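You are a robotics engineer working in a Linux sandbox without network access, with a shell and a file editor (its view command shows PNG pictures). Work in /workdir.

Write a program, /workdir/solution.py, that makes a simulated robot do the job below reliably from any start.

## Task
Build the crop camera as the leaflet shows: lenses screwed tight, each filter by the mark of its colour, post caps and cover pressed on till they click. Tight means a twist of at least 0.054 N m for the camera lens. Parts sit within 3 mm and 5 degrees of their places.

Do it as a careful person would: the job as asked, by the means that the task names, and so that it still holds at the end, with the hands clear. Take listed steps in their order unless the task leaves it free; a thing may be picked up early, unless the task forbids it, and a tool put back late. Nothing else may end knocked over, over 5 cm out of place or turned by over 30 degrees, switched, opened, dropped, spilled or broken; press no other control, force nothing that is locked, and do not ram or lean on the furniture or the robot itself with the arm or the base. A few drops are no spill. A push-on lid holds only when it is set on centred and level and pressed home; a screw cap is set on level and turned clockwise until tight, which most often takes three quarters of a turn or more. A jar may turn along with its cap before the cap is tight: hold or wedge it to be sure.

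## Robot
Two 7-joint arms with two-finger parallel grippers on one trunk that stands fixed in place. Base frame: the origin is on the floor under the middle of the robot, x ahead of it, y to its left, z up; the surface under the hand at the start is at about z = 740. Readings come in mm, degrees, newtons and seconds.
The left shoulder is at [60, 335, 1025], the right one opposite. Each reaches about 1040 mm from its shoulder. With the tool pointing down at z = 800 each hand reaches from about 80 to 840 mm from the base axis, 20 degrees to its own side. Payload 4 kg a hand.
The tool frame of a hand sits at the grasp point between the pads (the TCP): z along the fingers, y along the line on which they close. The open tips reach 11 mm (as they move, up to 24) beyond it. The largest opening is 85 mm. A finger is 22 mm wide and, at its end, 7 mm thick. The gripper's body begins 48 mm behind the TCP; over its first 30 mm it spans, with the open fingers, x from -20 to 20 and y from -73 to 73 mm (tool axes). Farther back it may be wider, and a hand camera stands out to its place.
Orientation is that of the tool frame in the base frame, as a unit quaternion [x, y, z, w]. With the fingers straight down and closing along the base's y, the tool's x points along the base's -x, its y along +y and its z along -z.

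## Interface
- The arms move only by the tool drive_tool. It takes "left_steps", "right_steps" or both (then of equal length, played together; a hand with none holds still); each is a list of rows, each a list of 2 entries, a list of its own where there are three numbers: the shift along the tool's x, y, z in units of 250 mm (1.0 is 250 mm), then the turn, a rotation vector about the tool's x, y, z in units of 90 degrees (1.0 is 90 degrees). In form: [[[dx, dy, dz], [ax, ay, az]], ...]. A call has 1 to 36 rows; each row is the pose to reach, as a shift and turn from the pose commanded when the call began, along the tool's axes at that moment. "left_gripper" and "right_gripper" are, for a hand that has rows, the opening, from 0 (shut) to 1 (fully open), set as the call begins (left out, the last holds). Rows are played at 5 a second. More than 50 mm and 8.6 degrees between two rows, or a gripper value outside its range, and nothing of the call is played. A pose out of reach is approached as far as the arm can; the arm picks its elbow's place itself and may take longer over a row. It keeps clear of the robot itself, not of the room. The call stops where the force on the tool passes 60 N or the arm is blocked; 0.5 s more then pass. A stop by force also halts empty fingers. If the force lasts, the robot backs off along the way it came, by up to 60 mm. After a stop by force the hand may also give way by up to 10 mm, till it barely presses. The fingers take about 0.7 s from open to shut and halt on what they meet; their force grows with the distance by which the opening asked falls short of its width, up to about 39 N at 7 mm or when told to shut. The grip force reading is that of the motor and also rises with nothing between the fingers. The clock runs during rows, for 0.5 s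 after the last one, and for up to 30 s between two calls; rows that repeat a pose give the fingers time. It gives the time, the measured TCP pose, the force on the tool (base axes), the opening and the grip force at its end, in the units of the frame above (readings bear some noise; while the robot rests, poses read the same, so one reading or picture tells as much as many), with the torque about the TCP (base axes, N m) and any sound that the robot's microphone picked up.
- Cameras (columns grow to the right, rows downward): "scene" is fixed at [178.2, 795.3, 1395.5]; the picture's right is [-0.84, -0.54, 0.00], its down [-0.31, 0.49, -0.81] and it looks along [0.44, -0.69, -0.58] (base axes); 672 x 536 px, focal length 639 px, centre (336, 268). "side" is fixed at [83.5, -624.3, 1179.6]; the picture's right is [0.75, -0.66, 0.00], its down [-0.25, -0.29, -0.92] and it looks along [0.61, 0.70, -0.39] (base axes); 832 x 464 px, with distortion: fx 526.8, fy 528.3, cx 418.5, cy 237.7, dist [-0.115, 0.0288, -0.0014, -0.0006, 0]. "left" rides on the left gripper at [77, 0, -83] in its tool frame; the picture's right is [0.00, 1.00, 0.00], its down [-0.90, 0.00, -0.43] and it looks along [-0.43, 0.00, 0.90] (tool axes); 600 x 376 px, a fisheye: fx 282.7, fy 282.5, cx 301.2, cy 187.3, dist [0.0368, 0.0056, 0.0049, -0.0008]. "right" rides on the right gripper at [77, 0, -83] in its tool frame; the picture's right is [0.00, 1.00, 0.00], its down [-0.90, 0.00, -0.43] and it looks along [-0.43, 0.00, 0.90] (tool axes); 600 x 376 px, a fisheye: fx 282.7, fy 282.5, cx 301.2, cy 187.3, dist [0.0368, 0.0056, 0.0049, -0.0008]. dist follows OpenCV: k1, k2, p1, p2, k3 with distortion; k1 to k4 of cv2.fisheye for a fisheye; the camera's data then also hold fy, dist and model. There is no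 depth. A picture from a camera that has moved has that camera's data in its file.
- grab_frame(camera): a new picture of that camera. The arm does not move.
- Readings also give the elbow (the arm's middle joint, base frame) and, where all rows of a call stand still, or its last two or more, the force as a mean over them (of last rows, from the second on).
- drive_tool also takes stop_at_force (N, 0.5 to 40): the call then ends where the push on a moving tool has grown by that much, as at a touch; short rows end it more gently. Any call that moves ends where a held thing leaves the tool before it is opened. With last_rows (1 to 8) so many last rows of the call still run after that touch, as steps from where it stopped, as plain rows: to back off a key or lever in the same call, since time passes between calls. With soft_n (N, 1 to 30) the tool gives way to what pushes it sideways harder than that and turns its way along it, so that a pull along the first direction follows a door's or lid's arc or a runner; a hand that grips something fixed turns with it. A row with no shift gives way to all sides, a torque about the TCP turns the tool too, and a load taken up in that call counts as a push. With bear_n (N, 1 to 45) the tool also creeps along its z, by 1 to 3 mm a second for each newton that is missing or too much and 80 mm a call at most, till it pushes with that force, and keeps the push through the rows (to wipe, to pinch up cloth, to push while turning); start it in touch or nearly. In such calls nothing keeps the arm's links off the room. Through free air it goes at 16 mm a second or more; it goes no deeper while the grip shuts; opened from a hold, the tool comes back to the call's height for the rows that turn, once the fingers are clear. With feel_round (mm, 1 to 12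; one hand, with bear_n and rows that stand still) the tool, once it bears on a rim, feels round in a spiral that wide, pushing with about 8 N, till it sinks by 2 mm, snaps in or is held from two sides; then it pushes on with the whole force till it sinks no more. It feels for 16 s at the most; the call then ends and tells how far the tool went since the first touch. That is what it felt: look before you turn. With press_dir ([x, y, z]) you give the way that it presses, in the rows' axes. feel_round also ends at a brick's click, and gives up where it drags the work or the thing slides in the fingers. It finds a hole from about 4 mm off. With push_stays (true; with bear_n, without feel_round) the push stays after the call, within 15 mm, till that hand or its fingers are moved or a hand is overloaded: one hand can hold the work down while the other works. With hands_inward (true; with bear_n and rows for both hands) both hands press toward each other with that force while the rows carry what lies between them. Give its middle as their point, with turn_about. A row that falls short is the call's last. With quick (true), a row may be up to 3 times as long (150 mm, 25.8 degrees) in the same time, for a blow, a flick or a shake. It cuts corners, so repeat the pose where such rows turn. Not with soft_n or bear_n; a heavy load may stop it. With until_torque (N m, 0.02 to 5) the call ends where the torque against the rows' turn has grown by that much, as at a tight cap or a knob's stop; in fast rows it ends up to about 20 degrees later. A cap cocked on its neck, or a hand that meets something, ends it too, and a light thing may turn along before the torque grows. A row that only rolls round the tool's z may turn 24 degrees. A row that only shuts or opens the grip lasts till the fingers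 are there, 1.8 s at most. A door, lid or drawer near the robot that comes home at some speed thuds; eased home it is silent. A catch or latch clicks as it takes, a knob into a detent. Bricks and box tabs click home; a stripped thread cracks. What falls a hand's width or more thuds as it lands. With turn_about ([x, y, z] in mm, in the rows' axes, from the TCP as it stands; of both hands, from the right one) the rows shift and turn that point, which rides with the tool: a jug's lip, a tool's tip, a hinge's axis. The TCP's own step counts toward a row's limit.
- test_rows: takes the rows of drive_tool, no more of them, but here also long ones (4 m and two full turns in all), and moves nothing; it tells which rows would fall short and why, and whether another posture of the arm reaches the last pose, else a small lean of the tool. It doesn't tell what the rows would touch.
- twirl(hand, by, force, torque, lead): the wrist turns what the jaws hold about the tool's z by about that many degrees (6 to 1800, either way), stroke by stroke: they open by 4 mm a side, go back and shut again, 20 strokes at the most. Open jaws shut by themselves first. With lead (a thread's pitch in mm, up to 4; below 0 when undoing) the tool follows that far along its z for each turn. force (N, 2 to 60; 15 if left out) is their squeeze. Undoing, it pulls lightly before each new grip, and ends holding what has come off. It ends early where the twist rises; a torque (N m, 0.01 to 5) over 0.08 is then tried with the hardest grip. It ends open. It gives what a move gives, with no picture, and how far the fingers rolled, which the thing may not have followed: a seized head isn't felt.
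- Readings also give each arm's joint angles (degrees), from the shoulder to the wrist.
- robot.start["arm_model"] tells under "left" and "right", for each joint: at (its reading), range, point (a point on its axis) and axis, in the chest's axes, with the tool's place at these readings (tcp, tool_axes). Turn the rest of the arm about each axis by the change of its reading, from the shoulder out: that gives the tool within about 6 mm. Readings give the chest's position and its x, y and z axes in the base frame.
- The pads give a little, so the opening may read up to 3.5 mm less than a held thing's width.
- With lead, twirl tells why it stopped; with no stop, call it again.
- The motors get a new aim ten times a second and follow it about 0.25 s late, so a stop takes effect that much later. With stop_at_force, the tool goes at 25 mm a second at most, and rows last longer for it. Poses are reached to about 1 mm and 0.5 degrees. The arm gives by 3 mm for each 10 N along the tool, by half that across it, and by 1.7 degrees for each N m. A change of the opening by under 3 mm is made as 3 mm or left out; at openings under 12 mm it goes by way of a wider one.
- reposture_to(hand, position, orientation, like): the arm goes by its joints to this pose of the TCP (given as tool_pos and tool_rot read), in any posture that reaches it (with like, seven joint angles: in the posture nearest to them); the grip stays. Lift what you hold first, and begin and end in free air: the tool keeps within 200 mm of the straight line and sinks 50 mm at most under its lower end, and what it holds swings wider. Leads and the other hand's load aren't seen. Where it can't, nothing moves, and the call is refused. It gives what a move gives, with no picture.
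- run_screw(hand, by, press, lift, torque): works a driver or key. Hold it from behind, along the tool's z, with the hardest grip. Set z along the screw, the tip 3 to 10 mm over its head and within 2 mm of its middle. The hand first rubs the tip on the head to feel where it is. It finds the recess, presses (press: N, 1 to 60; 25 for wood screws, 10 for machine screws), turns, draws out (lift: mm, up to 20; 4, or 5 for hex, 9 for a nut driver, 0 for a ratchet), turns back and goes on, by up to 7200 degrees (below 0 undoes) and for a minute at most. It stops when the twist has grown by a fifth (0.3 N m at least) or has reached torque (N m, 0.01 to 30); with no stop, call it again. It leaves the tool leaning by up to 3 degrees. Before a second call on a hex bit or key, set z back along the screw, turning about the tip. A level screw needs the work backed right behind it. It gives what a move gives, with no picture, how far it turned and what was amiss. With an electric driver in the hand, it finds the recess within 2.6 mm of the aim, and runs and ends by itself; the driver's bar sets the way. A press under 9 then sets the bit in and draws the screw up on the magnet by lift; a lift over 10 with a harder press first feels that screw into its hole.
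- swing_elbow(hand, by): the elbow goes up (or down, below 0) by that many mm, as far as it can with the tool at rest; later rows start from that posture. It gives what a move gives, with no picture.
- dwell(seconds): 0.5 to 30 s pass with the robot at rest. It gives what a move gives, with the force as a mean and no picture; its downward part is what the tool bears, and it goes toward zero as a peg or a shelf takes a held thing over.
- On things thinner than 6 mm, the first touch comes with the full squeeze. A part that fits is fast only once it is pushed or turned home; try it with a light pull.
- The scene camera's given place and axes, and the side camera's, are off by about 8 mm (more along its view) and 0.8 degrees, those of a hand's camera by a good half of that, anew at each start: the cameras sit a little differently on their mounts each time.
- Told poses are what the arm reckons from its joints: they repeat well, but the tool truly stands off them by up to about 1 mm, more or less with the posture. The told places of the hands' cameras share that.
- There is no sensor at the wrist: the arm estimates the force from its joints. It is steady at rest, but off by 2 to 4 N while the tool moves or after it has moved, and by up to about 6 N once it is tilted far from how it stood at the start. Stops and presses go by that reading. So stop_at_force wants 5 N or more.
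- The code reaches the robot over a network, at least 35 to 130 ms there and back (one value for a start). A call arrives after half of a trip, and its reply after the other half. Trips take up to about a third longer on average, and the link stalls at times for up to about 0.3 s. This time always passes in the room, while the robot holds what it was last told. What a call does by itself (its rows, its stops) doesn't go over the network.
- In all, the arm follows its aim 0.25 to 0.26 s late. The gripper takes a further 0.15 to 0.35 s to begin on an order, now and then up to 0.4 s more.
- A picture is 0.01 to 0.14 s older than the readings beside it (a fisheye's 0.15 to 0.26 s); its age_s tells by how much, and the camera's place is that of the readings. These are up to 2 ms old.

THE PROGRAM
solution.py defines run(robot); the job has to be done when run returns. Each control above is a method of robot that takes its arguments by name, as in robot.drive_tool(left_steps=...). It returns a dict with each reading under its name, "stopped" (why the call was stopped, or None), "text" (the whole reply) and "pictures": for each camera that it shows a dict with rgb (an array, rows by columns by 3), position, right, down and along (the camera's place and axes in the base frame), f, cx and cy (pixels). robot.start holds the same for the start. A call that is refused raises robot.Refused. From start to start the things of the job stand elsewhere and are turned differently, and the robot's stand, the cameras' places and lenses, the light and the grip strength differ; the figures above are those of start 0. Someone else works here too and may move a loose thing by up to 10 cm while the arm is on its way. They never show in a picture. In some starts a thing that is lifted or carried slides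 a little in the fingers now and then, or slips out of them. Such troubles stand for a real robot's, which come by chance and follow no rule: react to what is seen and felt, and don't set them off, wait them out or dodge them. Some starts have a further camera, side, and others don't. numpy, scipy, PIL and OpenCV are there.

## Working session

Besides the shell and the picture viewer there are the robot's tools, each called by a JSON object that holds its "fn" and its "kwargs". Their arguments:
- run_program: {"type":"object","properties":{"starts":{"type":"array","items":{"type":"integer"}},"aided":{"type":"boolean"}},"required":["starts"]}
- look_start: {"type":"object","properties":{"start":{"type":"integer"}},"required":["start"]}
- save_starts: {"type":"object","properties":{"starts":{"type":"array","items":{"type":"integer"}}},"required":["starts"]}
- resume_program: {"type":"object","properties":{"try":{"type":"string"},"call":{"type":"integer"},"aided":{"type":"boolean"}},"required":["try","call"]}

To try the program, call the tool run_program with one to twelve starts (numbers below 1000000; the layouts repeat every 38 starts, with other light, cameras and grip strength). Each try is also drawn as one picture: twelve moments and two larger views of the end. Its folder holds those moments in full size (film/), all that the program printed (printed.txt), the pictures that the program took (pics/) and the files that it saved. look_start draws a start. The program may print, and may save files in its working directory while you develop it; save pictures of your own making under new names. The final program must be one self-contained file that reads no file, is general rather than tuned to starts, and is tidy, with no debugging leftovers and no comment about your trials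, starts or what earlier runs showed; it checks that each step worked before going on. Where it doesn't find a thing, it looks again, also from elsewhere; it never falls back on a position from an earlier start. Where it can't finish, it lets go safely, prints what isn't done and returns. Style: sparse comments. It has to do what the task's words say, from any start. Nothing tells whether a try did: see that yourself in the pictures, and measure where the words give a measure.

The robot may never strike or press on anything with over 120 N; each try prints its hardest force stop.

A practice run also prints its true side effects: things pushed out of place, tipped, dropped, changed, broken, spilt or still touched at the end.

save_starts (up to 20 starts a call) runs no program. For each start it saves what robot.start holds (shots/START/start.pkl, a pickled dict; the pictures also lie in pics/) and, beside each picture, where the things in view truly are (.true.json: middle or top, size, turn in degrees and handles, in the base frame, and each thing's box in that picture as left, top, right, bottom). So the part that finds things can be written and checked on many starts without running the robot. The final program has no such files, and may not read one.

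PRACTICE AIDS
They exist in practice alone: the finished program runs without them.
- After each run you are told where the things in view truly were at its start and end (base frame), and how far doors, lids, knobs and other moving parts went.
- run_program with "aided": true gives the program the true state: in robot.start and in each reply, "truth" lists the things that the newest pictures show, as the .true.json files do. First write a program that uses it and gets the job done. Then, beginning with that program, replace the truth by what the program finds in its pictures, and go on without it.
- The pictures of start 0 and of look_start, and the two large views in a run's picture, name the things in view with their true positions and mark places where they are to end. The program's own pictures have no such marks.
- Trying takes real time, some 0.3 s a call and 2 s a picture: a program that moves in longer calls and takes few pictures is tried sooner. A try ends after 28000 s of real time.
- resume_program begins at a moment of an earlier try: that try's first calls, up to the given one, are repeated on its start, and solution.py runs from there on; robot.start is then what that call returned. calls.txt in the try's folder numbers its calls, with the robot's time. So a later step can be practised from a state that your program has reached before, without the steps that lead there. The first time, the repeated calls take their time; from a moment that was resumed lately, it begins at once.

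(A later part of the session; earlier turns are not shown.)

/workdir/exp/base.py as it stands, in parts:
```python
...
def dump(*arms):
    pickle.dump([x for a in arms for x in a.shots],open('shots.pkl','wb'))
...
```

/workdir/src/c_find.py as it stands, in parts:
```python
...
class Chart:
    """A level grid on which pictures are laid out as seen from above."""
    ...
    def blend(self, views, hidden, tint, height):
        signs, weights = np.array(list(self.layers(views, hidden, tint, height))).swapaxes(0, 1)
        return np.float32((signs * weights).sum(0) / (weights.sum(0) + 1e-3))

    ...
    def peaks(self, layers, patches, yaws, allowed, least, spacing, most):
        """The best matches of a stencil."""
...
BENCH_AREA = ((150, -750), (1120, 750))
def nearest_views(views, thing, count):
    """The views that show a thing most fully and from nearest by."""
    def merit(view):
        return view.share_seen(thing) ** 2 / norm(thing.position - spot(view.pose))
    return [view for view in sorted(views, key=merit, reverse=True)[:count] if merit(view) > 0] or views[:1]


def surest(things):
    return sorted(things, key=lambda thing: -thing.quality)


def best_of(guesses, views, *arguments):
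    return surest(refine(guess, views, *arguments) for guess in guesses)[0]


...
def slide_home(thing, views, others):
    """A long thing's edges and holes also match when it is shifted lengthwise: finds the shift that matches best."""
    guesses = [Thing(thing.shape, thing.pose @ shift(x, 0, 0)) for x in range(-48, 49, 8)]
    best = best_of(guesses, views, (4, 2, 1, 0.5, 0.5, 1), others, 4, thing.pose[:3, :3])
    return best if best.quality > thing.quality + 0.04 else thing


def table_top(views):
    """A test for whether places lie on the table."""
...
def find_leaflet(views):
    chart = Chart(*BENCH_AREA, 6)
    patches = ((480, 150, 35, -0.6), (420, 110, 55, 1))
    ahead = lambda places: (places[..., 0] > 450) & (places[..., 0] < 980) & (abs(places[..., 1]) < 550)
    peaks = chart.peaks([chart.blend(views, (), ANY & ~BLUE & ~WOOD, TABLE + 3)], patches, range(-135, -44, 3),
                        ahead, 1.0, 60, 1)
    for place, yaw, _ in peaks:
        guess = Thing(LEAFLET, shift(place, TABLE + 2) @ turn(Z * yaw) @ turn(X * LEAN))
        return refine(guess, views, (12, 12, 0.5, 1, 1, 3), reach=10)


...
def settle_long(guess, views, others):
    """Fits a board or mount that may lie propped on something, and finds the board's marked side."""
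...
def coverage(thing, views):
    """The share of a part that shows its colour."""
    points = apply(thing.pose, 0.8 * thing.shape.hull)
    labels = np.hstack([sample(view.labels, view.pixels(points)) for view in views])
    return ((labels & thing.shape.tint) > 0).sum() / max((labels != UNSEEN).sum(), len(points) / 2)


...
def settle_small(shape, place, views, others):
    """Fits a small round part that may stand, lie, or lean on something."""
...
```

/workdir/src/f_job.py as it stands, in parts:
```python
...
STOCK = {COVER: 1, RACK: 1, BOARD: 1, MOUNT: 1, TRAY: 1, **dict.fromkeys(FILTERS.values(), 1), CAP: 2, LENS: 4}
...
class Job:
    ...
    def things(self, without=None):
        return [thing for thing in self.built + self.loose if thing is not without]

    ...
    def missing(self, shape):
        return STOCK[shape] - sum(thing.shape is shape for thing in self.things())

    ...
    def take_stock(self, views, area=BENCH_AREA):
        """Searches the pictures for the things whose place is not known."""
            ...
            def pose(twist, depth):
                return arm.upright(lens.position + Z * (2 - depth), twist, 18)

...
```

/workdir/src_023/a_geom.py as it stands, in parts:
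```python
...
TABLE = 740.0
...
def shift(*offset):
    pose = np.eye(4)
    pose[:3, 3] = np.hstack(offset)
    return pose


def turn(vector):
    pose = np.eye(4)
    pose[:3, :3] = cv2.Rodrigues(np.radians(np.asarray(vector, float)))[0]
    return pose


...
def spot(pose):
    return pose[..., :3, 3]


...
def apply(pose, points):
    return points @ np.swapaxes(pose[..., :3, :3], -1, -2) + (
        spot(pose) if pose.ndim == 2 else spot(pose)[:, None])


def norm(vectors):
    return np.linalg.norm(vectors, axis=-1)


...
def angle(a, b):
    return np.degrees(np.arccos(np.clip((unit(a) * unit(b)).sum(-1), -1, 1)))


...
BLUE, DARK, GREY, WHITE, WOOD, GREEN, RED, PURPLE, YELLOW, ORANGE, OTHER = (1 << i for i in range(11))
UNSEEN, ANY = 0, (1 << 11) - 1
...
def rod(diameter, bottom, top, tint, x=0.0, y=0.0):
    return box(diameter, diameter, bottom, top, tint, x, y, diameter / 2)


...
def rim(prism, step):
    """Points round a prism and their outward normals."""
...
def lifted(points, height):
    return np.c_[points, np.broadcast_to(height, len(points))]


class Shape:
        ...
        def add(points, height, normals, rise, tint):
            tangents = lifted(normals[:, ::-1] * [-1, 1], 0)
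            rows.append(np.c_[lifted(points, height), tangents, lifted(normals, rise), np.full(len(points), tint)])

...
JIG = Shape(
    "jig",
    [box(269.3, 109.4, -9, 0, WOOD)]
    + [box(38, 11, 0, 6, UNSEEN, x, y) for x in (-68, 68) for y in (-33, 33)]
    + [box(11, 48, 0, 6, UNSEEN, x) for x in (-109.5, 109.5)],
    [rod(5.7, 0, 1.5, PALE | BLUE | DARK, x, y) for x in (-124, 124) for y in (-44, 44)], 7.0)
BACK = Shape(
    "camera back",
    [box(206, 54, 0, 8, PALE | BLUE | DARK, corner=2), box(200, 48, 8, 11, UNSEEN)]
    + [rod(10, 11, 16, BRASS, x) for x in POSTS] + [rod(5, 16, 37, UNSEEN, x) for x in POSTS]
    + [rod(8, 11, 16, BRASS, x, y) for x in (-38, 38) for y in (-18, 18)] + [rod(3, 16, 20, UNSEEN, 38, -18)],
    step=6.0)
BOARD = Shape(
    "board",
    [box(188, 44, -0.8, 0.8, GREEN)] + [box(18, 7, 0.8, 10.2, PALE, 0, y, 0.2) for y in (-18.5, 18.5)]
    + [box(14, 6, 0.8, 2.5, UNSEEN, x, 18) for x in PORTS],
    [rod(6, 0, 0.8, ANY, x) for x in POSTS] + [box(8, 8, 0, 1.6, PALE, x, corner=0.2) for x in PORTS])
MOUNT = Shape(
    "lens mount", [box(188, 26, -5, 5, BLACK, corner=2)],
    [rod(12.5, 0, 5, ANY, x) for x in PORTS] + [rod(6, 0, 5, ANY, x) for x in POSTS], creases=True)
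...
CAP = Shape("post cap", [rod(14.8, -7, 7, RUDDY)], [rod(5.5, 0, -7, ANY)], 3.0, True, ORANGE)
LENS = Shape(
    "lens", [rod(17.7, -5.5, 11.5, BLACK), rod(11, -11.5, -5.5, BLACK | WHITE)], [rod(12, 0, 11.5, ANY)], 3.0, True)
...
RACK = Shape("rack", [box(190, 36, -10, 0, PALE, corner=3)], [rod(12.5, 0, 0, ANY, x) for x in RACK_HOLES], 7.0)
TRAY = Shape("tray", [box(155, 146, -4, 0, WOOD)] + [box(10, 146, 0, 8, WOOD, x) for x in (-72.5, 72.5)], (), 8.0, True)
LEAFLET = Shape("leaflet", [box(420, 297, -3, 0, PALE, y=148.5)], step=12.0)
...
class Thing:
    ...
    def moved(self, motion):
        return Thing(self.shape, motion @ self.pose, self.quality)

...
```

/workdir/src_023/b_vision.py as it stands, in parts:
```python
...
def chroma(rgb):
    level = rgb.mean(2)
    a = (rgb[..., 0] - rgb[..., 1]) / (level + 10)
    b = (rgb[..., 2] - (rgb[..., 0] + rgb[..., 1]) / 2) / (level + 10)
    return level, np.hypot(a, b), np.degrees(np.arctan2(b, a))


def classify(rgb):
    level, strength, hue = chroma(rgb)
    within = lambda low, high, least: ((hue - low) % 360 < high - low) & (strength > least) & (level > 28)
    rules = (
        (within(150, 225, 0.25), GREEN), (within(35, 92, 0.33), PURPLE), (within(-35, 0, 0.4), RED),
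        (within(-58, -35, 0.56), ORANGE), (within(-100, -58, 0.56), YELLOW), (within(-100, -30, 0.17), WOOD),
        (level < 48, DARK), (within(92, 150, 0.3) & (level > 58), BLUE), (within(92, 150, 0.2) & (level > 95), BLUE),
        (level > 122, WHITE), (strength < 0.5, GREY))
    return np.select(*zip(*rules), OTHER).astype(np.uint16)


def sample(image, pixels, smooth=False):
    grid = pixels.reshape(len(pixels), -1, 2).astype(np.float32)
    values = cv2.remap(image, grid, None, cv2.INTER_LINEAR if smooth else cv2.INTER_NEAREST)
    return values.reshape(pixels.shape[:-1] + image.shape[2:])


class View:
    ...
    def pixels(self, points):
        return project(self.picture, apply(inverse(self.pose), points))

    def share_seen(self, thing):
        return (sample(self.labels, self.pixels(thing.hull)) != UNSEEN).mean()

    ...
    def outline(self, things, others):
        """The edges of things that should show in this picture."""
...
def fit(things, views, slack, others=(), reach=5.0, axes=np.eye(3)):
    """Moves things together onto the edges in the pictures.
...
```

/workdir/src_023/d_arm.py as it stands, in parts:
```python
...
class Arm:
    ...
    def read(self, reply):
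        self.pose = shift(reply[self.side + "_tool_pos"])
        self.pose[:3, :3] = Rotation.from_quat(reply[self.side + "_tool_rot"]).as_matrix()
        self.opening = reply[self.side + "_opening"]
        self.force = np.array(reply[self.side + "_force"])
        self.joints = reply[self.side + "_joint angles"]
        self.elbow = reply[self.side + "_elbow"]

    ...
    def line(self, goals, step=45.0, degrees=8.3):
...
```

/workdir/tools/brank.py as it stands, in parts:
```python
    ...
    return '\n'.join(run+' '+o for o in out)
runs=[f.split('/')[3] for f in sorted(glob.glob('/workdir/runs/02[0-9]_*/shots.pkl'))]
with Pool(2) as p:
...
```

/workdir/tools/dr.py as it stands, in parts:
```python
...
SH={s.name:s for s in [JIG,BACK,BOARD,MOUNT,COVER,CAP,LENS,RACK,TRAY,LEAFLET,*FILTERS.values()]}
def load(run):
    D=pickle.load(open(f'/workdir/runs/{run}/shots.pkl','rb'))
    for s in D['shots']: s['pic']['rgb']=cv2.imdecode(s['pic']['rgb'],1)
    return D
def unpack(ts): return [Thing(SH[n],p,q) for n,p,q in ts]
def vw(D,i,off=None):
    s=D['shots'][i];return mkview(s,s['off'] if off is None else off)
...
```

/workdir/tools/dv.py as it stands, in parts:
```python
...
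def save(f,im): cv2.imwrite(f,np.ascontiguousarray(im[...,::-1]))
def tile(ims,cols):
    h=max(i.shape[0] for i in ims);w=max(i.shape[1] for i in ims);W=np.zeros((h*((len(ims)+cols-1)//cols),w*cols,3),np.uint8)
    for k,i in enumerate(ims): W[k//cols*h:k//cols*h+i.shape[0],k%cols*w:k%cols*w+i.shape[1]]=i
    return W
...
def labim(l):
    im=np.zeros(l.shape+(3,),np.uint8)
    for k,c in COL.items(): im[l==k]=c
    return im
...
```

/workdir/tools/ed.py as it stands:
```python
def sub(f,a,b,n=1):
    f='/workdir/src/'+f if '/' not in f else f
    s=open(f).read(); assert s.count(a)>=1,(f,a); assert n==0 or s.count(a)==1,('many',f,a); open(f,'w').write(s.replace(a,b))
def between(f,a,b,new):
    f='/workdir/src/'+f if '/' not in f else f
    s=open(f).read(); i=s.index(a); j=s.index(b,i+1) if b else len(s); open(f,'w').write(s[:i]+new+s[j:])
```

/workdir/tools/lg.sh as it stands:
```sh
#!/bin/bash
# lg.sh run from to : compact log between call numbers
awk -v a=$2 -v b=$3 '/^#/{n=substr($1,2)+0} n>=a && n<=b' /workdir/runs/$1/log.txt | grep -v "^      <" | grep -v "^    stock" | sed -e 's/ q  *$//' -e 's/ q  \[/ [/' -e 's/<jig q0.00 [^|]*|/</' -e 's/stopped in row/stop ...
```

View /workdir/v/a.png

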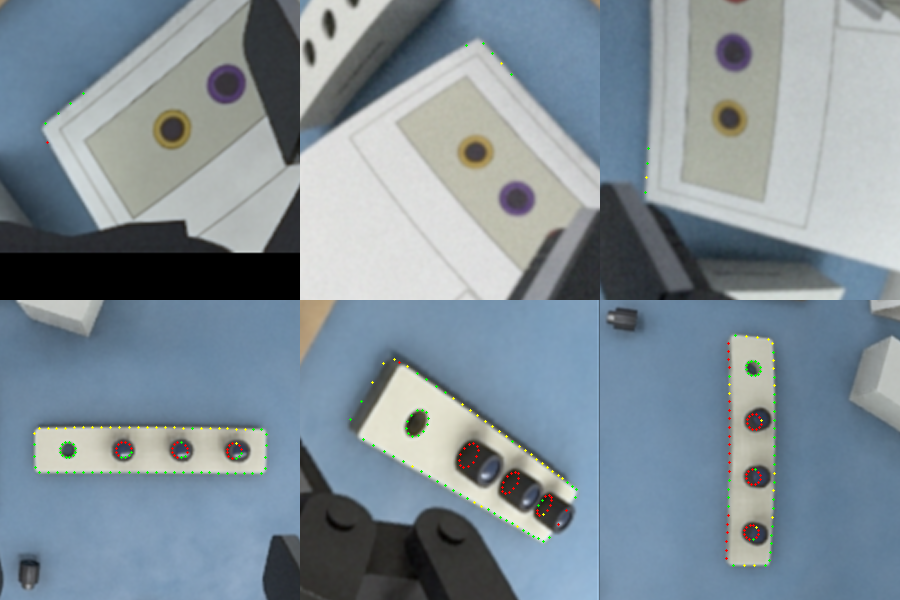

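```bash
cd /workdir && export OMP_NUM_THREADS=1 OPENBLAS_NUM_THREADS=1; python3 - <<'E'
exec(open('tools/ed.py').read())
between('c_find.py','''        if shape in (BOARD, MOUNT):
            found.append(settle_long''','''    return surest(thing for thing in found if thing.quality > 0.3)[:1]''','''        if shape in (BOARD, MOUNT):
            thing = settle_long(guess.moved(shift(Z * 5)), chosen, others)
        else:
            guesses = [guess] + [Thing(shape, guess.pose @ turn(Z * 90))] * (shape is TRAY)
            thing = best_of(guesses, chosen, (8, 8, 0.3, 0.1, 0.1, 4), others, 9)
        thing = slide_home(thing, chosen, others)
        if sum(len(view.outline([thing], others)[0]) for view in chosen) > 50:
            found.append(thing)
''')
E
sed -n '/^def find_long/,/^def settle_long/p' src/c_find.py; timeout 560 python3 tools/blong.py | grep -v NEW$
```

```text
def find_long(shape, views, others, allowed, area):
    """The best match, if any, for one of the big things."""
    chart = Chart(*area, 3)
    hidden = [t for t in others if t.shape not in (JIG, TRAY) and (t.shape.tint & shape.tint or t.shape is LEAFLET)]
    if shape is TRAY:
        hidden += [t for t in others if t.shape in (JIG, BOARD, MOUNT)]
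    layer = chart.blend(views, hidden, shape.tint, TABLE + (40 if shape is COVER else 7))
    found, least = [], 0.25 if shape is BOARD else 0.55
    for place, yaw, _ in chart.peaks([layer], frame_stencil(shape), range(0, 180, 5), allowed, least, 70, 16):
        if len(found) > 2 and surest(found)[0].quality > 0.5:
            break
        guess = resting(shape, place, turn(Z * yaw))
        chosen = nearest_views(views, guess, 3)
        if shape in (BOARD, MOUNT):
            thing = settle_long(guess.moved(shift(Z * 5)), chosen, others)
        else:
            guesses = [guess] + [Thing(shape, guess.pose @ turn(Z * 90))] * (shape is TRAY)
            thing = best_of(guesses, chosen, (8, 8, 0.3, 0.1, 0.1, 4), others, 9)
        thing = slide_home(thing, chosen, others)
        if sum(len(view.outline([thing], others)[0]) for view in chosen) > 50:
            found.append(thing)
    return surest(thing for thing in found if thing.quality > 0.3)[:1]


def settle_long(guess, views, others):
021_start23 7s rack [ 610. -175.  749.] q0.38 ref [ 610. -175.  749.]
021_start25 8s lens mount [731. 371. 745.] q0.39 ref [730. 369. 752.]
021_start27 8s rack [ 609. -226.  750.] q0.42 ref [ 609. -226.  750.]
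021_start35 8s rack [ 710. -275.  750.] q0.41 ref [ 710. -275.  750.]
021_start36 7s rack [ 610. -174.  750.] q0.45 ref [ 610. -174.  750.]
022_start56 9s tray [652. 328. 744.] q0.45 ref [652. 328. 744.]
022_start70 13s cover [ 824. -109.  762.] q0.76 ref [ 824. -109.  762.] NEW; rack [ 710. -275.  750.] q0.41 ref [ 710. -275.  750.]
022_start71 11s cover [ 911. -234.  762.] q0.78 ref [ 911. -234.  762.] NEW; rack [ 709. -275.  750.] q0.41 ref [ 709. -275.  750.]
025_start2001 8s rack [ 660. -275.  750.] q0.40 ref [ 660. -275.  750.]
025_start2011 8s rack [ 710. -275.  750.] q0.43 ref [ 710. -275.  750.]
026_start2020 8s rack [ 660. -176.  750.] q0.44 ref [ 660. -176.  750.]
62
```

```bash
cd /workdir && python3 - <<'E'
import glob,re,collections
want={'cover':1,'rack':1,'board':1,'lens mount':1,'tray':1,'green filter':1,'red filter':1,'purple filter':1,'yellow filter':1,'post cap':2,'lens':4,'leaflet':1}
for f in sorted(glob.glob('/workdir/runs/02[1-9]_*/log.txt')):
    L=open(f).read().split('\n');i=[k for k,l in enumerate(L) if l.strip().startswith('stock')]
    if not i: continue
    i=i[0]+1;c=collections.Counter();bad=[]
    while L[i].startswith('      <'):
        n=L[i].strip()[1:].split(' q')[0];c[n]+=1
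        if 'ERR' in L[i]:
            e=[float(v) for v in L[i].split('ERR ')[1].split()[0].split(',')]
            if max(map(abs,e[:2]))>5: bad.append(L[i].strip())
        i+=1
    m=[k for k in want if c[k]<want[k] and k not in('cover','board')]
    if m or bad: print(f.split('/')[3],m,bad)
E
tools/lg.sh 025_start2007 452 500 130 | grep -v "work \|evidence\|update\|look_around\|park" | head -24
```

```text
021_start28 ['lens'] []
021_start30 ['lens'] []
021_start32 ['leaflet'] []
021_start36 [] ['<yellow filter q0.39 482.0,-129.5,752.3 t90 y-118 | ERR 4.0,5.5,6.3 t0 y-141>', '<lens q0.35 612.4,-57.7,748.6 t90 y-9 | ERR 3.4,6.3,-0.4 t90 y112>']
022_start52 ['leaflet'] []
022_start58 ['yellow filter'] []
022_start70 ['leaflet'] []
022_start77 ['yellow filter'] []
022_start78 ['red filter'] []
025_start2004 ['yellow filter', 'lens'] []
025_start2006 ['lens'] []
025_start2007 ['yellow filter'] []
025_start2008 ['yellow filter', 'leaflet'] []
026_start2015 ['yellow filter'] []
#452 885s r approach/travel 4 [553.5,-403.5,799.6 yaw 75 tilt 0 roll -0] F -1,-2,1 op 85.2 q -4,42,8,95,-8,44,-90 e1337  
#454 886s r pick/grip 1 [553.3,-403.4,799.3 yaw 75 tilt 0 roll -0] F -1,-2,1 op 34.8   
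#455 888s r pick/move 2 [553.1,-403.1,788.7 yaw 75 tilt 0 roll -0] F -1,-0,2 op 34.8   
#456 890s r <genexpr>/creep 8 [553.0,-403.4,766.3 yaw 75 tilt 0 roll -0] F -1,-3,2 op 34.8   
#457 891s r pick/grip 1 [552.9,-403.4,766.4 yaw 75 tilt 0 roll -0] F -1,-3,2 op 24.3   
#458 893s r bring/pick 7 [552.6,-403.3,804.6 yaw 75 tilt 0 roll -0] F -1,1,1 op 24.3   
    load <purple filter q0.77 552.6,-402.9,783.6 t0 y-82 | ERR 0.6,1.1,-0.4 t0 y123> change -0.31,0.16,0.23 S92
    goal 1.01 [660.7,-69.6,812.0 yaw 105 tilt 0 roll 0] 
#460 896s r line_up/travel 11 [661.4,-69.3,842.8 yaw 104 tilt 0 roll 0] F -3,-2,0 op 24.3 q 24,58,3,50,-3,72,-97 e1248  
    load <purple filter q0.54 661.0,-68.9,821.9 t0 y-120 | ERR 0.0,1.1,-0.1 t0 y152> change -0.10,0.03,-0.03 S93
#462 898s r line_up/move 4 [661.4,-70.0,826.8 yaw 104 tilt 0 roll 0] F -0,-3,1 op 24.3   
    load <purple filter q0.62 660.9,-69.6,805.9 t0 y-115 | ERR -0.1,0.4,-0.1 t0 y152> change 0.01,0.11,0.01 S94
#464 900s r line_up/move 3 [661.6,-69.8,824.7 yaw 105 tilt 0 roll 0] F -1,-2,1 op 24.3   
#465 902s r set_in/creep 10 [661.5,-69.7,811.2 yaw 105 tilt 0 roll 0] F -3,-3,5 op 24.3   
    down -0.74 
#466 904s r let_go/grip 1 [661.5,-69.9,811.1 yaw 105 tilt 0 roll 0] F -1,-2,-1 op 32.4   
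#467 906s r bring/let_go 5 [661.2,-69.7,852.3 yaw 105 tilt 0 roll 0] F -1,-0,0 op 32.4   
#468 908s r check_seat/move 5 [661.1,-69.8,852.0 yaw 105 tilt 0 roll 0] F -1,0,0 op 85.2   
    check <purple filter q0.75 661.3,-69.5,789.9 t1 y-36 | ERR 0.3,0.5,-1.1 t0 y152> 0.47,-0.21,-1.09 0.88 True S95
#485 947s r look_at/travel 14 [606.4,-65.9,888.9 yaw -163 tilt 14 roll 0] F -1,-1,0 op 85.2 q 18,40,-16,82,18,47,-23 e1347  
#487 951s r look_at/travel 16 [685.9,-101.1,889.6 yaw -63 tilt 14 roll -0] F -1,-2,0 op 85.2 q 3,66,-45,35,26,88,90 e1198  
    TROUBLE the yellow filter is not found 
#489 952s r recover/grip 1 [685.8,-101.2,889.8 yaw -63 tilt 14 roll -0] F -1,-2,0 op 85.2   
```

```bash
cd /workdir && export OMP_NUM_THREADS=1 OPENBLAS_NUM_THREADS=1; cat > tools/tsm.py <<'E'
exec(open('/workdir/tools/dr.py').read().split("if __name__")[0])
ims=[]
for run,name in [('022_start58','yellow'),('022_start77','yellow'),('022_start78','red'),('025_start2004','yellow'),('025_start2007','yellow'),('025_start2008','yellow'),('026_start2015','yellow')]:
    D=pickle.load(open(f'/workdir/runs/{run}/shots.pkl','rb'))
    for s in D['shots'][:12]: s['pic']['rgb']=cv2.imdecode(s['pic']['rgb'],1)
    offs={s['hand']:s['off'] for s in D['shots']}
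    views=[vw(D,i,offs[D['shots'][i]['hand']]) for i in range(12)]
    st=[d for d in D['draws'] if d['tag']=='stock'][0];allt=unpack(st['things']+st['others'])
    shape=SH[name+' filter']
    T=[np.array(t['centre']) for s in D['shots'][:12] for t in s['truth'] if 'filter' in t['name']]
    T=[c for c in T if all(norm(c-t.position)>12 for t in allt if 'filter' in t.shape.name)]
    c=T[0];th=Thing(shape,shift(c));ch=nearest_views(views,th,3)
    f=settle_small(shape,c[:2],ch[:2],allt)
    out=[]
    for v in ch:
        px=v.pixels(apply(th.pose,lifted(rim(rod(20,0,0,ANY),2.0)[0],6)));lv,stg,hue=chroma(sample(v.rgb,px)[None])
        out.append('cov %.2f L%d s%.2f h%d'%(coverage(th,[v]),np.median(lv),np.median(stg),np.median(hue)))
    print(run,c,'q%.2f'%f.quality,out)
    for v in ch[:2]:
        p=v.pixels(c[None])[0].astype(int);sl=np.s_[max(p[1]-22,0):p[1]+22,max(p[0]-22,0):p[0]+22]
        ims+=[cv2.resize(np.uint8(np.clip(a[sl],0,255)),(110,110),interpolation=cv2.INTER_NEAREST) for a in(v.rgb,labim(v.labels))]
save('/workdir/v/a.png',tile(ims,8))
for run in ('021_start32','022_start52','022_start70','025_start2008'):
    D=pickle.load(open(f'/workdir/runs/{run}/shots.pkl','rb'))
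    for s in D['shots'][:6]: s['pic']['rgb']=cv2.imdecode(s['pic']['rgb'],1)
    views=[vw(D,i) for i in range(6)]
    chart = Chart(*BENCH_AREA, 6)
    patches = ((480, 150, 35, -0.6), (420, 110, 55, 1))
    ahead = lambda places: (places[..., 0] > 450) & (places[..., 0] < 1100) & (abs(places[..., 1]) < 550)
    print(run,chart.peaks([chart.blend(views, (), ANY & ~BLUE & ~WOOD, TABLE + 3)], patches, range(-135, -44, 3),ahead, 0.3, 100, 3),[t['centre'] for s in D['shots'] for t in s['truth'] if 'leaflet' in t['name']][:1])
E
python3 tools/tsm.py
```

```text
022_start58 [ 407. -239.  746.] q0.03 ['cov 0.00 L174 s0.47 h-73', 'cov 0.29 L156 s0.45 h-79', 'cov 0.88 L151 s0.66 h-76']
022_start77 [ 551. -241.  746.] q0.14 ['cov 0.52 L151 s0.53 h-76', 'cov 0.21 L161 s0.45 h-75', 'cov 1.00 L127 s0.85 h-76']
022_start78 [ 532. -170.  746.] q0.42 ['cov 0.67 L120 s0.61 h-24', 'cov 0.52 L177 s0.35 h-22', 'cov 0.85 L119 s0.68 h-25']
025_start2004 [ 531. -131.  746.] q0.57 ['cov 0.90 L143 s0.71 h-76', 'cov 0.31 L209 s0.52 h-74', 'cov 0.75 L142 s0.71 h-76']
025_start2007 [ 527. -341.  746.] q0.33 ['cov 0.04 L173 s0.51 h-77', 'cov 1.00 L135 s0.88 h-77', 'cov 0.92 L164 s0.64 h-77']
025_start2008 [ 542. -278.  746.] q0.32 ['cov 0.00 L171 s0.47 h-76', 'cov 1.00 L138 s0.86 h-77', 'cov 0.79 L167 s0.65 h-76']
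026_start2015 [ 551. -241.  746.] q0.20 ['cov 0.44 L156 s0.54 h-78', 'cov 0.33 L178 s0.49 h-77', 'cov 1.00 L132 s0.94 h-76']
021_start32 [Peak(place=array([954,  60]), yaw=np.float64(-93.0), score=np.float64(0.9528132677078247)), Peak(place=array([960, 162]), yaw=np.float64(-93.0), score=np.float64(0.5984062552452087)), Peak(place=array([ 732, -102]), yaw=np.float64(-48.0), score=np.float64(0.5679829716682434))] [[1051.0, 50.0, 873.0]]
022_start52 [Peak(place=array([954,  12]), yaw=np.float64(-87.0), score=np.float64(0.8691833019256592)), Peak(place=array([948, 114]), yaw=np.float64(-90.0), score=np.float64(0.5275428891181946)), Peak(place=array([ 804, -288]), yaw=np.float64(-93.0), score=np.float64(0.4974535405635834))] [[1052.0, 21.0, 873.0]]
022_start70 [Peak(place=array([948,  54]), yaw=np.float64(-93.0), score=np.float64(0.9610466361045837)), Peak(place=array([720, -90]), yaw=np.float64(-48.0), score=np.float64(0.6148074865341187)), Peak(place=array([954, 156]), yaw=np.float64(-93.0), score=np.float64(0.5906036496162415))] [[1051.0, 50.0, 873.0]]
025_start2008 [Peak(place=array([954,  54]), yaw=np.float64(-93.0), score=np.float64(0.9396414160728455)), Peak(place=array([960, 156]), yaw=np.float64(-93.0), score=np.float64(0.5784536004066467)), Peak(place=array([ 732, -108]), yaw=np.float64(-48.0), score=np.float64(0.5055482983589172))] [[1051.0, 50.0, 873.0]]
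```

View /workdir/v/a.png

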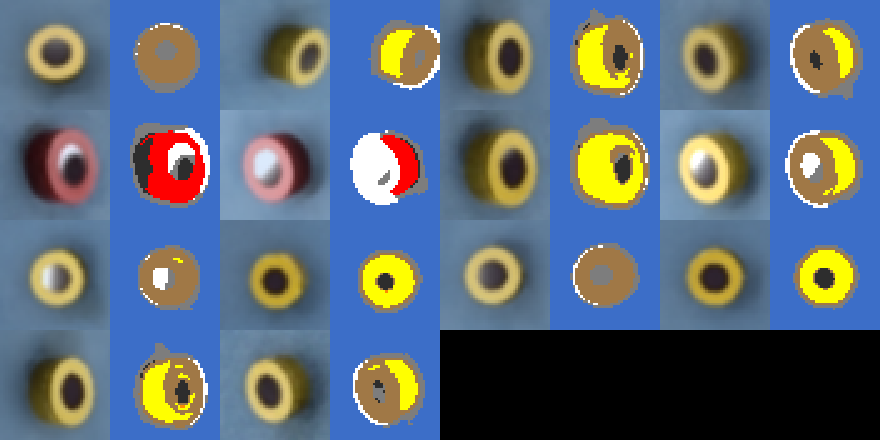

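```bash
cd /workdir && export OMP_NUM_THREADS=1 OPENBLAS_NUM_THREADS=1; cat > tools/bcol.py <<'E'
exec(open('/workdir/tools/dr.py').read().split("if __name__")[0])
from multiprocessing import Pool
def one(run):
    D=pickle.load(open(f'/workdir/runs/{run}/shots.pkl','rb'))
    offs={s['hand']:s['off'] for s in D['shots']}
    st=[d for d in D['draws'] if d['tag']=='stock']
    if not st: return []
    allt=unpack(st[0]['things']+st[0]['others']);out=[]
    known={t.shape.name for t in allt}
    for d in D['draws']:
        if d['tag']=='update' and d['things'][0][0] not in known and d['things'][0][2]>0.5: allt+=unpack(d['things']);known.add(d['things'][0][0])
    for i in range(min(12,len(D['shots']))):
        s=D['shots'][i];s['pic']['rgb']=cv2.imdecode(s['pic']['rgb'],1);v=vw(D,i,offs[s['hand']])
        for t in allt:
            if 'filter' in t.shape.name and t.pose[2,2]>0.9: pts=lifted(rim(rod(20,0,0,ANY),2.0)[0],6)
            elif t.shape is CAP: pts=lifted(rim(rod(6,0,0,ANY),1.0)[0],7)
            elif t.shape is JIG: pts=np.array([(x,y,0) for x in range(-110,111,10) for y in(-47,47)],float)
            elif t.shape is TRAY: pts=np.array([(x,y,0) for x in range(-60,61,20) for y in range(-60,61,20)],float)
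            elif t.shape is RACK: pts=np.array([(x,y,0) for x in (-88,-45,0,45,88) for y in (-13,13)],float)
            else: continue
            if norm(t.position-spot(v.pose))>450 or v.share_seen(t)<0.95: continue
            px=v.pixels(apply(t.pose,pts));lv,stg,hue=chroma(sample(v.rgb,px)[None])
            out.append((t.shape.name,run,i,lv[0],stg[0],hue[0]))
    return out
runs=[f.split('/')[3] for f in sorted(glob.glob('/workdir/runs/02[0-9]_*/shots.pkl'))]
with Pool(2) as p: R=sum(p.map(one,runs),[])
pickle.dump(R,open('/workdir/exp/col.pkl','wb'))
for n in sorted({r[0] for r in R}):
    M=np.array([[np.median(r[3]),np.median(r[4]),np.median((r[5]+ (360*(r[5]<0) if n.startswith('green') else 0)))] for r in R if r[0]==n])
    print(n,len(M),'L',np.percentile(M[:,0],[2,50,98]).round(),'s',np.percentile(M[:,1],[1,3,10,50,97,99.5]),'h',np.percentile(M[:,2],[1,3,50,97,99]).round())
im=np.full((400,900,3),255,np.uint8)
for n,c in (('tray',(120,120,120)),('jig',(160,100,40)),('rack',(0,0,255)),('yellow filter',(200,200,0)),('red filter',(255,0,0)),('post cap',(255,140,0))):
    for r in R:
        if r[0]==n:
            for h,s in list(zip(r[5],r[4]))[::5]:
                if -120<h<30: cv2.circle(im,(int((h+120)*6),int(399-s*300)),1,c,-1)
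for h in range(-120,31,10): cv2.putText(im,str(h),(int((h+120)*6)-10,395),0,0.35,(0,0,0),1);cv2.line(im,((h+120)*6,0),((h+120)*6,380),(200,200,200),1)
for s in range(1,13): cv2.line(im,(0,399-s*30),(900,399-s*30),(200,200,200),1);cv2.putText(im,'%.1f'%(s/10),(0,399-s*30),0,0.35,(0,0,0),1)
save('/workdir/v/a.png',im)
E
timeout 560 python3 tools/bcol.py
```

```text
green filter 190 L [ 76. 104. 153.] s [0.27 0.33 0.37 0.58 0.87 0.92] h [153. 185. 193. 197. 198.]
jig 112 L [ 96. 113. 135.] s [0.33 0.34 0.35 0.39 0.43 0.46] h [-63. -63. -61. -59. -59.]
post cap 788 L [ 97. 121. 152.] s [0.41 0.77 0.88 1.03 1.2  1.25] h [-45. -45. -43. -40. -30.]
purple filter 165 L [ 93. 115. 166.] s [0.27 0.31 0.36 0.54 0.73 0.73] h [63. 63. 67. 77. 90.]
rack 140 L [160. 188. 219.] s [0.06 0.06 0.07 0.09 0.12 0.13] h [-130. -100.  -84.  -77.  -76.]
red filter 321 L [ 78. 104. 156.] s [0.36 0.43 0.57 0.87 1.29 1.38] h [-29. -29. -27. -20.  21.]
tray 100 L [ 88. 116. 132.] s [0.36 0.36 0.37 0.4  0.44 0.45] h [-63. -63. -61. -60. -59.]
yellow filter 244 L [101. 150. 203.] s [0.28 0.35 0.45 0.66 0.91 0.96] h [-84. -80. -77. -73.  18.]
```

View /workdir/v/a.png

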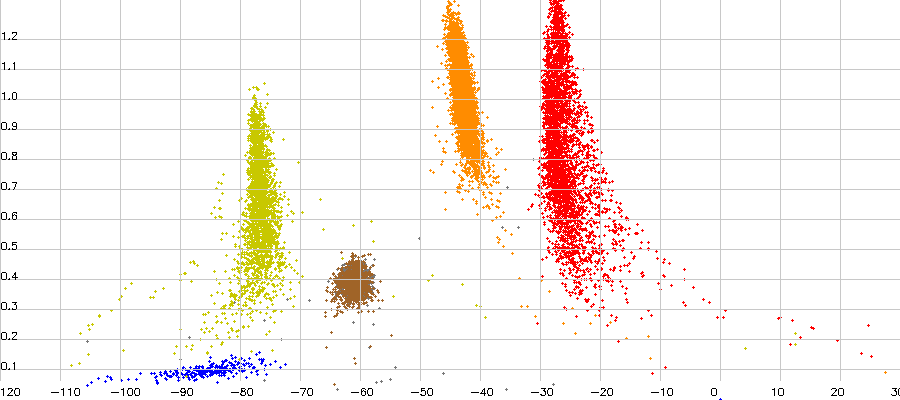

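```bash
cd /workdir && export OMP_NUM_THREADS=1 OPENBLAS_NUM_THREADS=1; cat > tools/bstock.py <<'E'
exec(open('/workdir/tools/dr.py').read().split("if __name__")[0])
from multiprocessing import Pool
def one(run):
    D=pickle.load(open(f'/workdir/runs/{run}/shots.pkl','rb'))
    if len(D['shots'])<12: return run,[],{}
    for s in D['shots'][:12]: s['pic']['rgb']=cv2.imdecode(s['pic']['rgb'],1)
    offs={s['hand']:s['off'] for s in D['shots']}
    views=[vw(D,i,offs[D['shots'][i]['hand']]) for i in range(12)]
    raw=[vw(D,i,np.eye(4)) for i in range(6)]
    st=[d for d in D['draws'] if d['tag']=='stock'][0];allt=unpack(st['things']+st['others'])
    T=[(t['name'],np.array(t['centre']),t['tilt']) for s in D['shots'][:12] for t in s['truth']]
    job=Job.__new__(Job);job.on_table=table_top(raw)
    job.built=[t for t in allt if t.shape in(JIG,BACK)];job.loose=[t for t in [find_leaflet(raw)] if t]
    job.take_stock(views);out=['no '+s.name for s in STOCK if job.missing(s)]+['no leaflet']*(not job.known(LEAFLET));Q={}
    Q['jigfit']=[fit(job.built,[v],(2,2,.2,.05,.05,.5),job.things(),4).quality for v in views[6:]]
    for t in job.loose:
        Q.setdefault(t.shape.name,[]).append(t.quality)
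        if t.shape.round:
            key='filter' if 'filter' in t.shape.name else 'camera lens' if t.shape is LENS else 'cap'
            e,tilt=min((norm(c-t.position),tl) for n,c,tl in T if key in n)
            if e>5 or abs(tilt-angle(t.pose[:3,2],Z))>30: out.append('%s err %.0f q%.2f tilt %.0f/%d'%(t.shape.name,e,t.quality,angle(t.pose[:3,2],Z),tilt))
    return run,out,Q
def note(*a,**k): pass
runs=[f.split('/')[3] for f in sorted(glob.glob('/workdir/runs/02[0-9]_*/shots.pkl'))]
A={}
with Pool(2) as p:
    for run,out,Q in p.imap(one,runs):
        if out: print(run,out,flush=True)
        for k in Q: A.setdefault(k,[]).extend(Q[k])
print({k:'%.3f/%.2f'%(np.mean(v),np.percentile(v,5)) for k,v in A.items()})
E
(python3 tools/bstock.py > v/stock_old.txt 2>&1; echo done >> v/stock_old.txt) & sleep 20; python3 - <<'E'
exec(open('tools/ed.py').read())
sub('b_vision.py','''        (within(150, 225, 0.25), GREEN), (within(35, 92, 0.33), PURPLE), (within(-35, 0, 0.4), RED),
        (within(-58, -35, 0.56), ORANGE), (within(-100, -58, 0.56), YELLOW), (within(-100, -30, 0.17), WOOD),
''','''        (within(150, 225, 0.25), GREEN), (within(35, 92, 0.33) | within(50, 78, 0.26), PURPLE),
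        (within(-35, 0, 0.4) | within(-29, -10, 0.3), RED), (within(-58, -35, 0.56), ORANGE),
        (within(-100, -58, 0.56) | within(-95, -70, 0.3), YELLOW), (within(-100, -30, 0.17), WOOD),
''')
sub('c_find.py','ahead, 1.0, 60, 1)','ahead, 0.75, 60, 1)')
E
wait; cat v/stock_old.txt
```

```text
Still running in the background as job /tmp/bash_jobs.1000/3d0439378475 (pid 12247).
```

```bash
cd /workdir && cat v/stock_old.txt | tail -60; cat tools/bstock.py; wc -l src/*.py
```

```text
020_start1 ['green filter err 7 q0.48 tilt 0/0', 'post cap err 5 q0.58 tilt 0/0']
020_start11 ['no yellow filter']
020_start14 ['no leaflet']
020_start2 ['no red filter']
020_start20 ['no yellow filter']
021_start28 ['yellow filter err 8 q0.46 tilt 90/0']
021_start32 ['no leaflet']
021_start36 ['yellow filter err 9 q0.39 tilt 90/0']
022_start52 ['no leaflet']
022_start58 ['no yellow filter']
022_start70 ['no leaflet']
022_start77 ['no yellow filter']
022_start78 ['no red filter']
025_start2004 ['no yellow filter']
025_start2007 ['no yellow filter']
025_start2008 ['no yellow filter', 'no leaflet', 'purple filter err 0 q0.29 tilt 180/0']
026_start2015 ['no yellow filter']
026_start2016 ['green filter err 9 q0.49 tilt 0/0', 'red filter err 5 q0.48 tilt 0/0', 'yellow filter err 6 q0.51 tilt 0/0', 'lens err 9 q0.29 tilt 90/90', 'lens err 10 q0.27 tilt 90/90']
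{'jigfit': '0.815/0.75', 'leaflet': '0.363/0.22', 'cover': '0.784/0.68', 'rack': '0.545/0.41', 'board': '0.632/0.53', 'lens mount': '0.707/0.60', 'tray': '0.633/0.54', 'green filter': '0.772/0.63', 'red filter': '0.831/0.73', 'purple filter': '0.761/0.69', 'yellow filter': '0.631/0.37', 'post cap': '0.825/0.73', 'lens': '0.633/0.48'}
done
exec(open('/workdir/tools/dr.py').read().split("if __name__")[0])
from multiprocessing import Pool
def one(run):
    D=pickle.load(open(f'/workdir/runs/{run}/shots.pkl','rb'))
    if len(D['shots'])<12: return run,[],{}
    for s in D['shots'][:12]: s['pic']['rgb']=cv2.imdecode(s['pic']['rgb'],1)
    offs={s['hand']:s['off'] for s in D['shots']}
    views=[vw(D,i,offs[D['shots'][i]['hand']]) for i in range(12)]
    raw=[vw(D,i,np.eye(4)) for i in range(6)]
    st=[d for d in D['draws'] if d['tag']=='stock'][0];allt=unpack(st['things']+st['others'])
    T=[(t['name'],np.array(t['centre']),t['tilt']) for s in D['shots'][:12] for t in s['truth']]
    job=Job.__new__(Job);job.on_table=table_top(raw)
    job.built=[t for t in allt if t.shape in(JIG,BACK)];job.loose=[t for t in [find_leaflet(raw)] if t]
    job.take_stock(views);out=['no '+s.name for s in STOCK if job.missing(s)]+['no leaflet']*(not job.known(LEAFLET));Q={}
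    Q['jigfit']=[fit(job.built,[v],(2,2,.2,.05,.05,.5),job.things(),4).quality for v in views[6:]]
    for t in job.loose:
        Q.setdefault(t.shape.name,[]).append(t.quality)
        if t.shape.round:
            key='filter' if 'filter' in t.shape.name else 'camera lens' if t.shape is LENS else 'cap'
            e,tilt=min((norm(c-t.position),tl) for n,c,tl in T if key in n)
            if e>5 or abs(tilt-angle(t.pose[:3,2],Z))>30: out.append('%s err %.0f q%.2f tilt %.0f/%d'%(t.shape.name,e,t.quality,angle(t.pose[:3,2],Z),tilt))
    return run,out,Q
def note(*a,**k): pass
runs=[f.split('/')[3] for f in sorted(glob.glob('/workdir/runs/02[0-9]_*/shots.pkl'))]
A={}
with Pool(2) as p:
    for run,out,Q in p.imap(one,runs):
        if out: print(run,out,flush=True)
        for k in Q: A.setdefault(k,[]).extend(Q[k])
print({k:'%.3f/%.2f'%(np.mean(v),np.percentile(v,5)) for k,v in A.items()})
  304 src/a_geom.py
  181 src/b_vision.py
  399 src/c_find.py
  283 src/d_arm.py
  181 src/e_plan.py
  545 src/f_job.py
  159 src/z_dev.py
 2052 total
```

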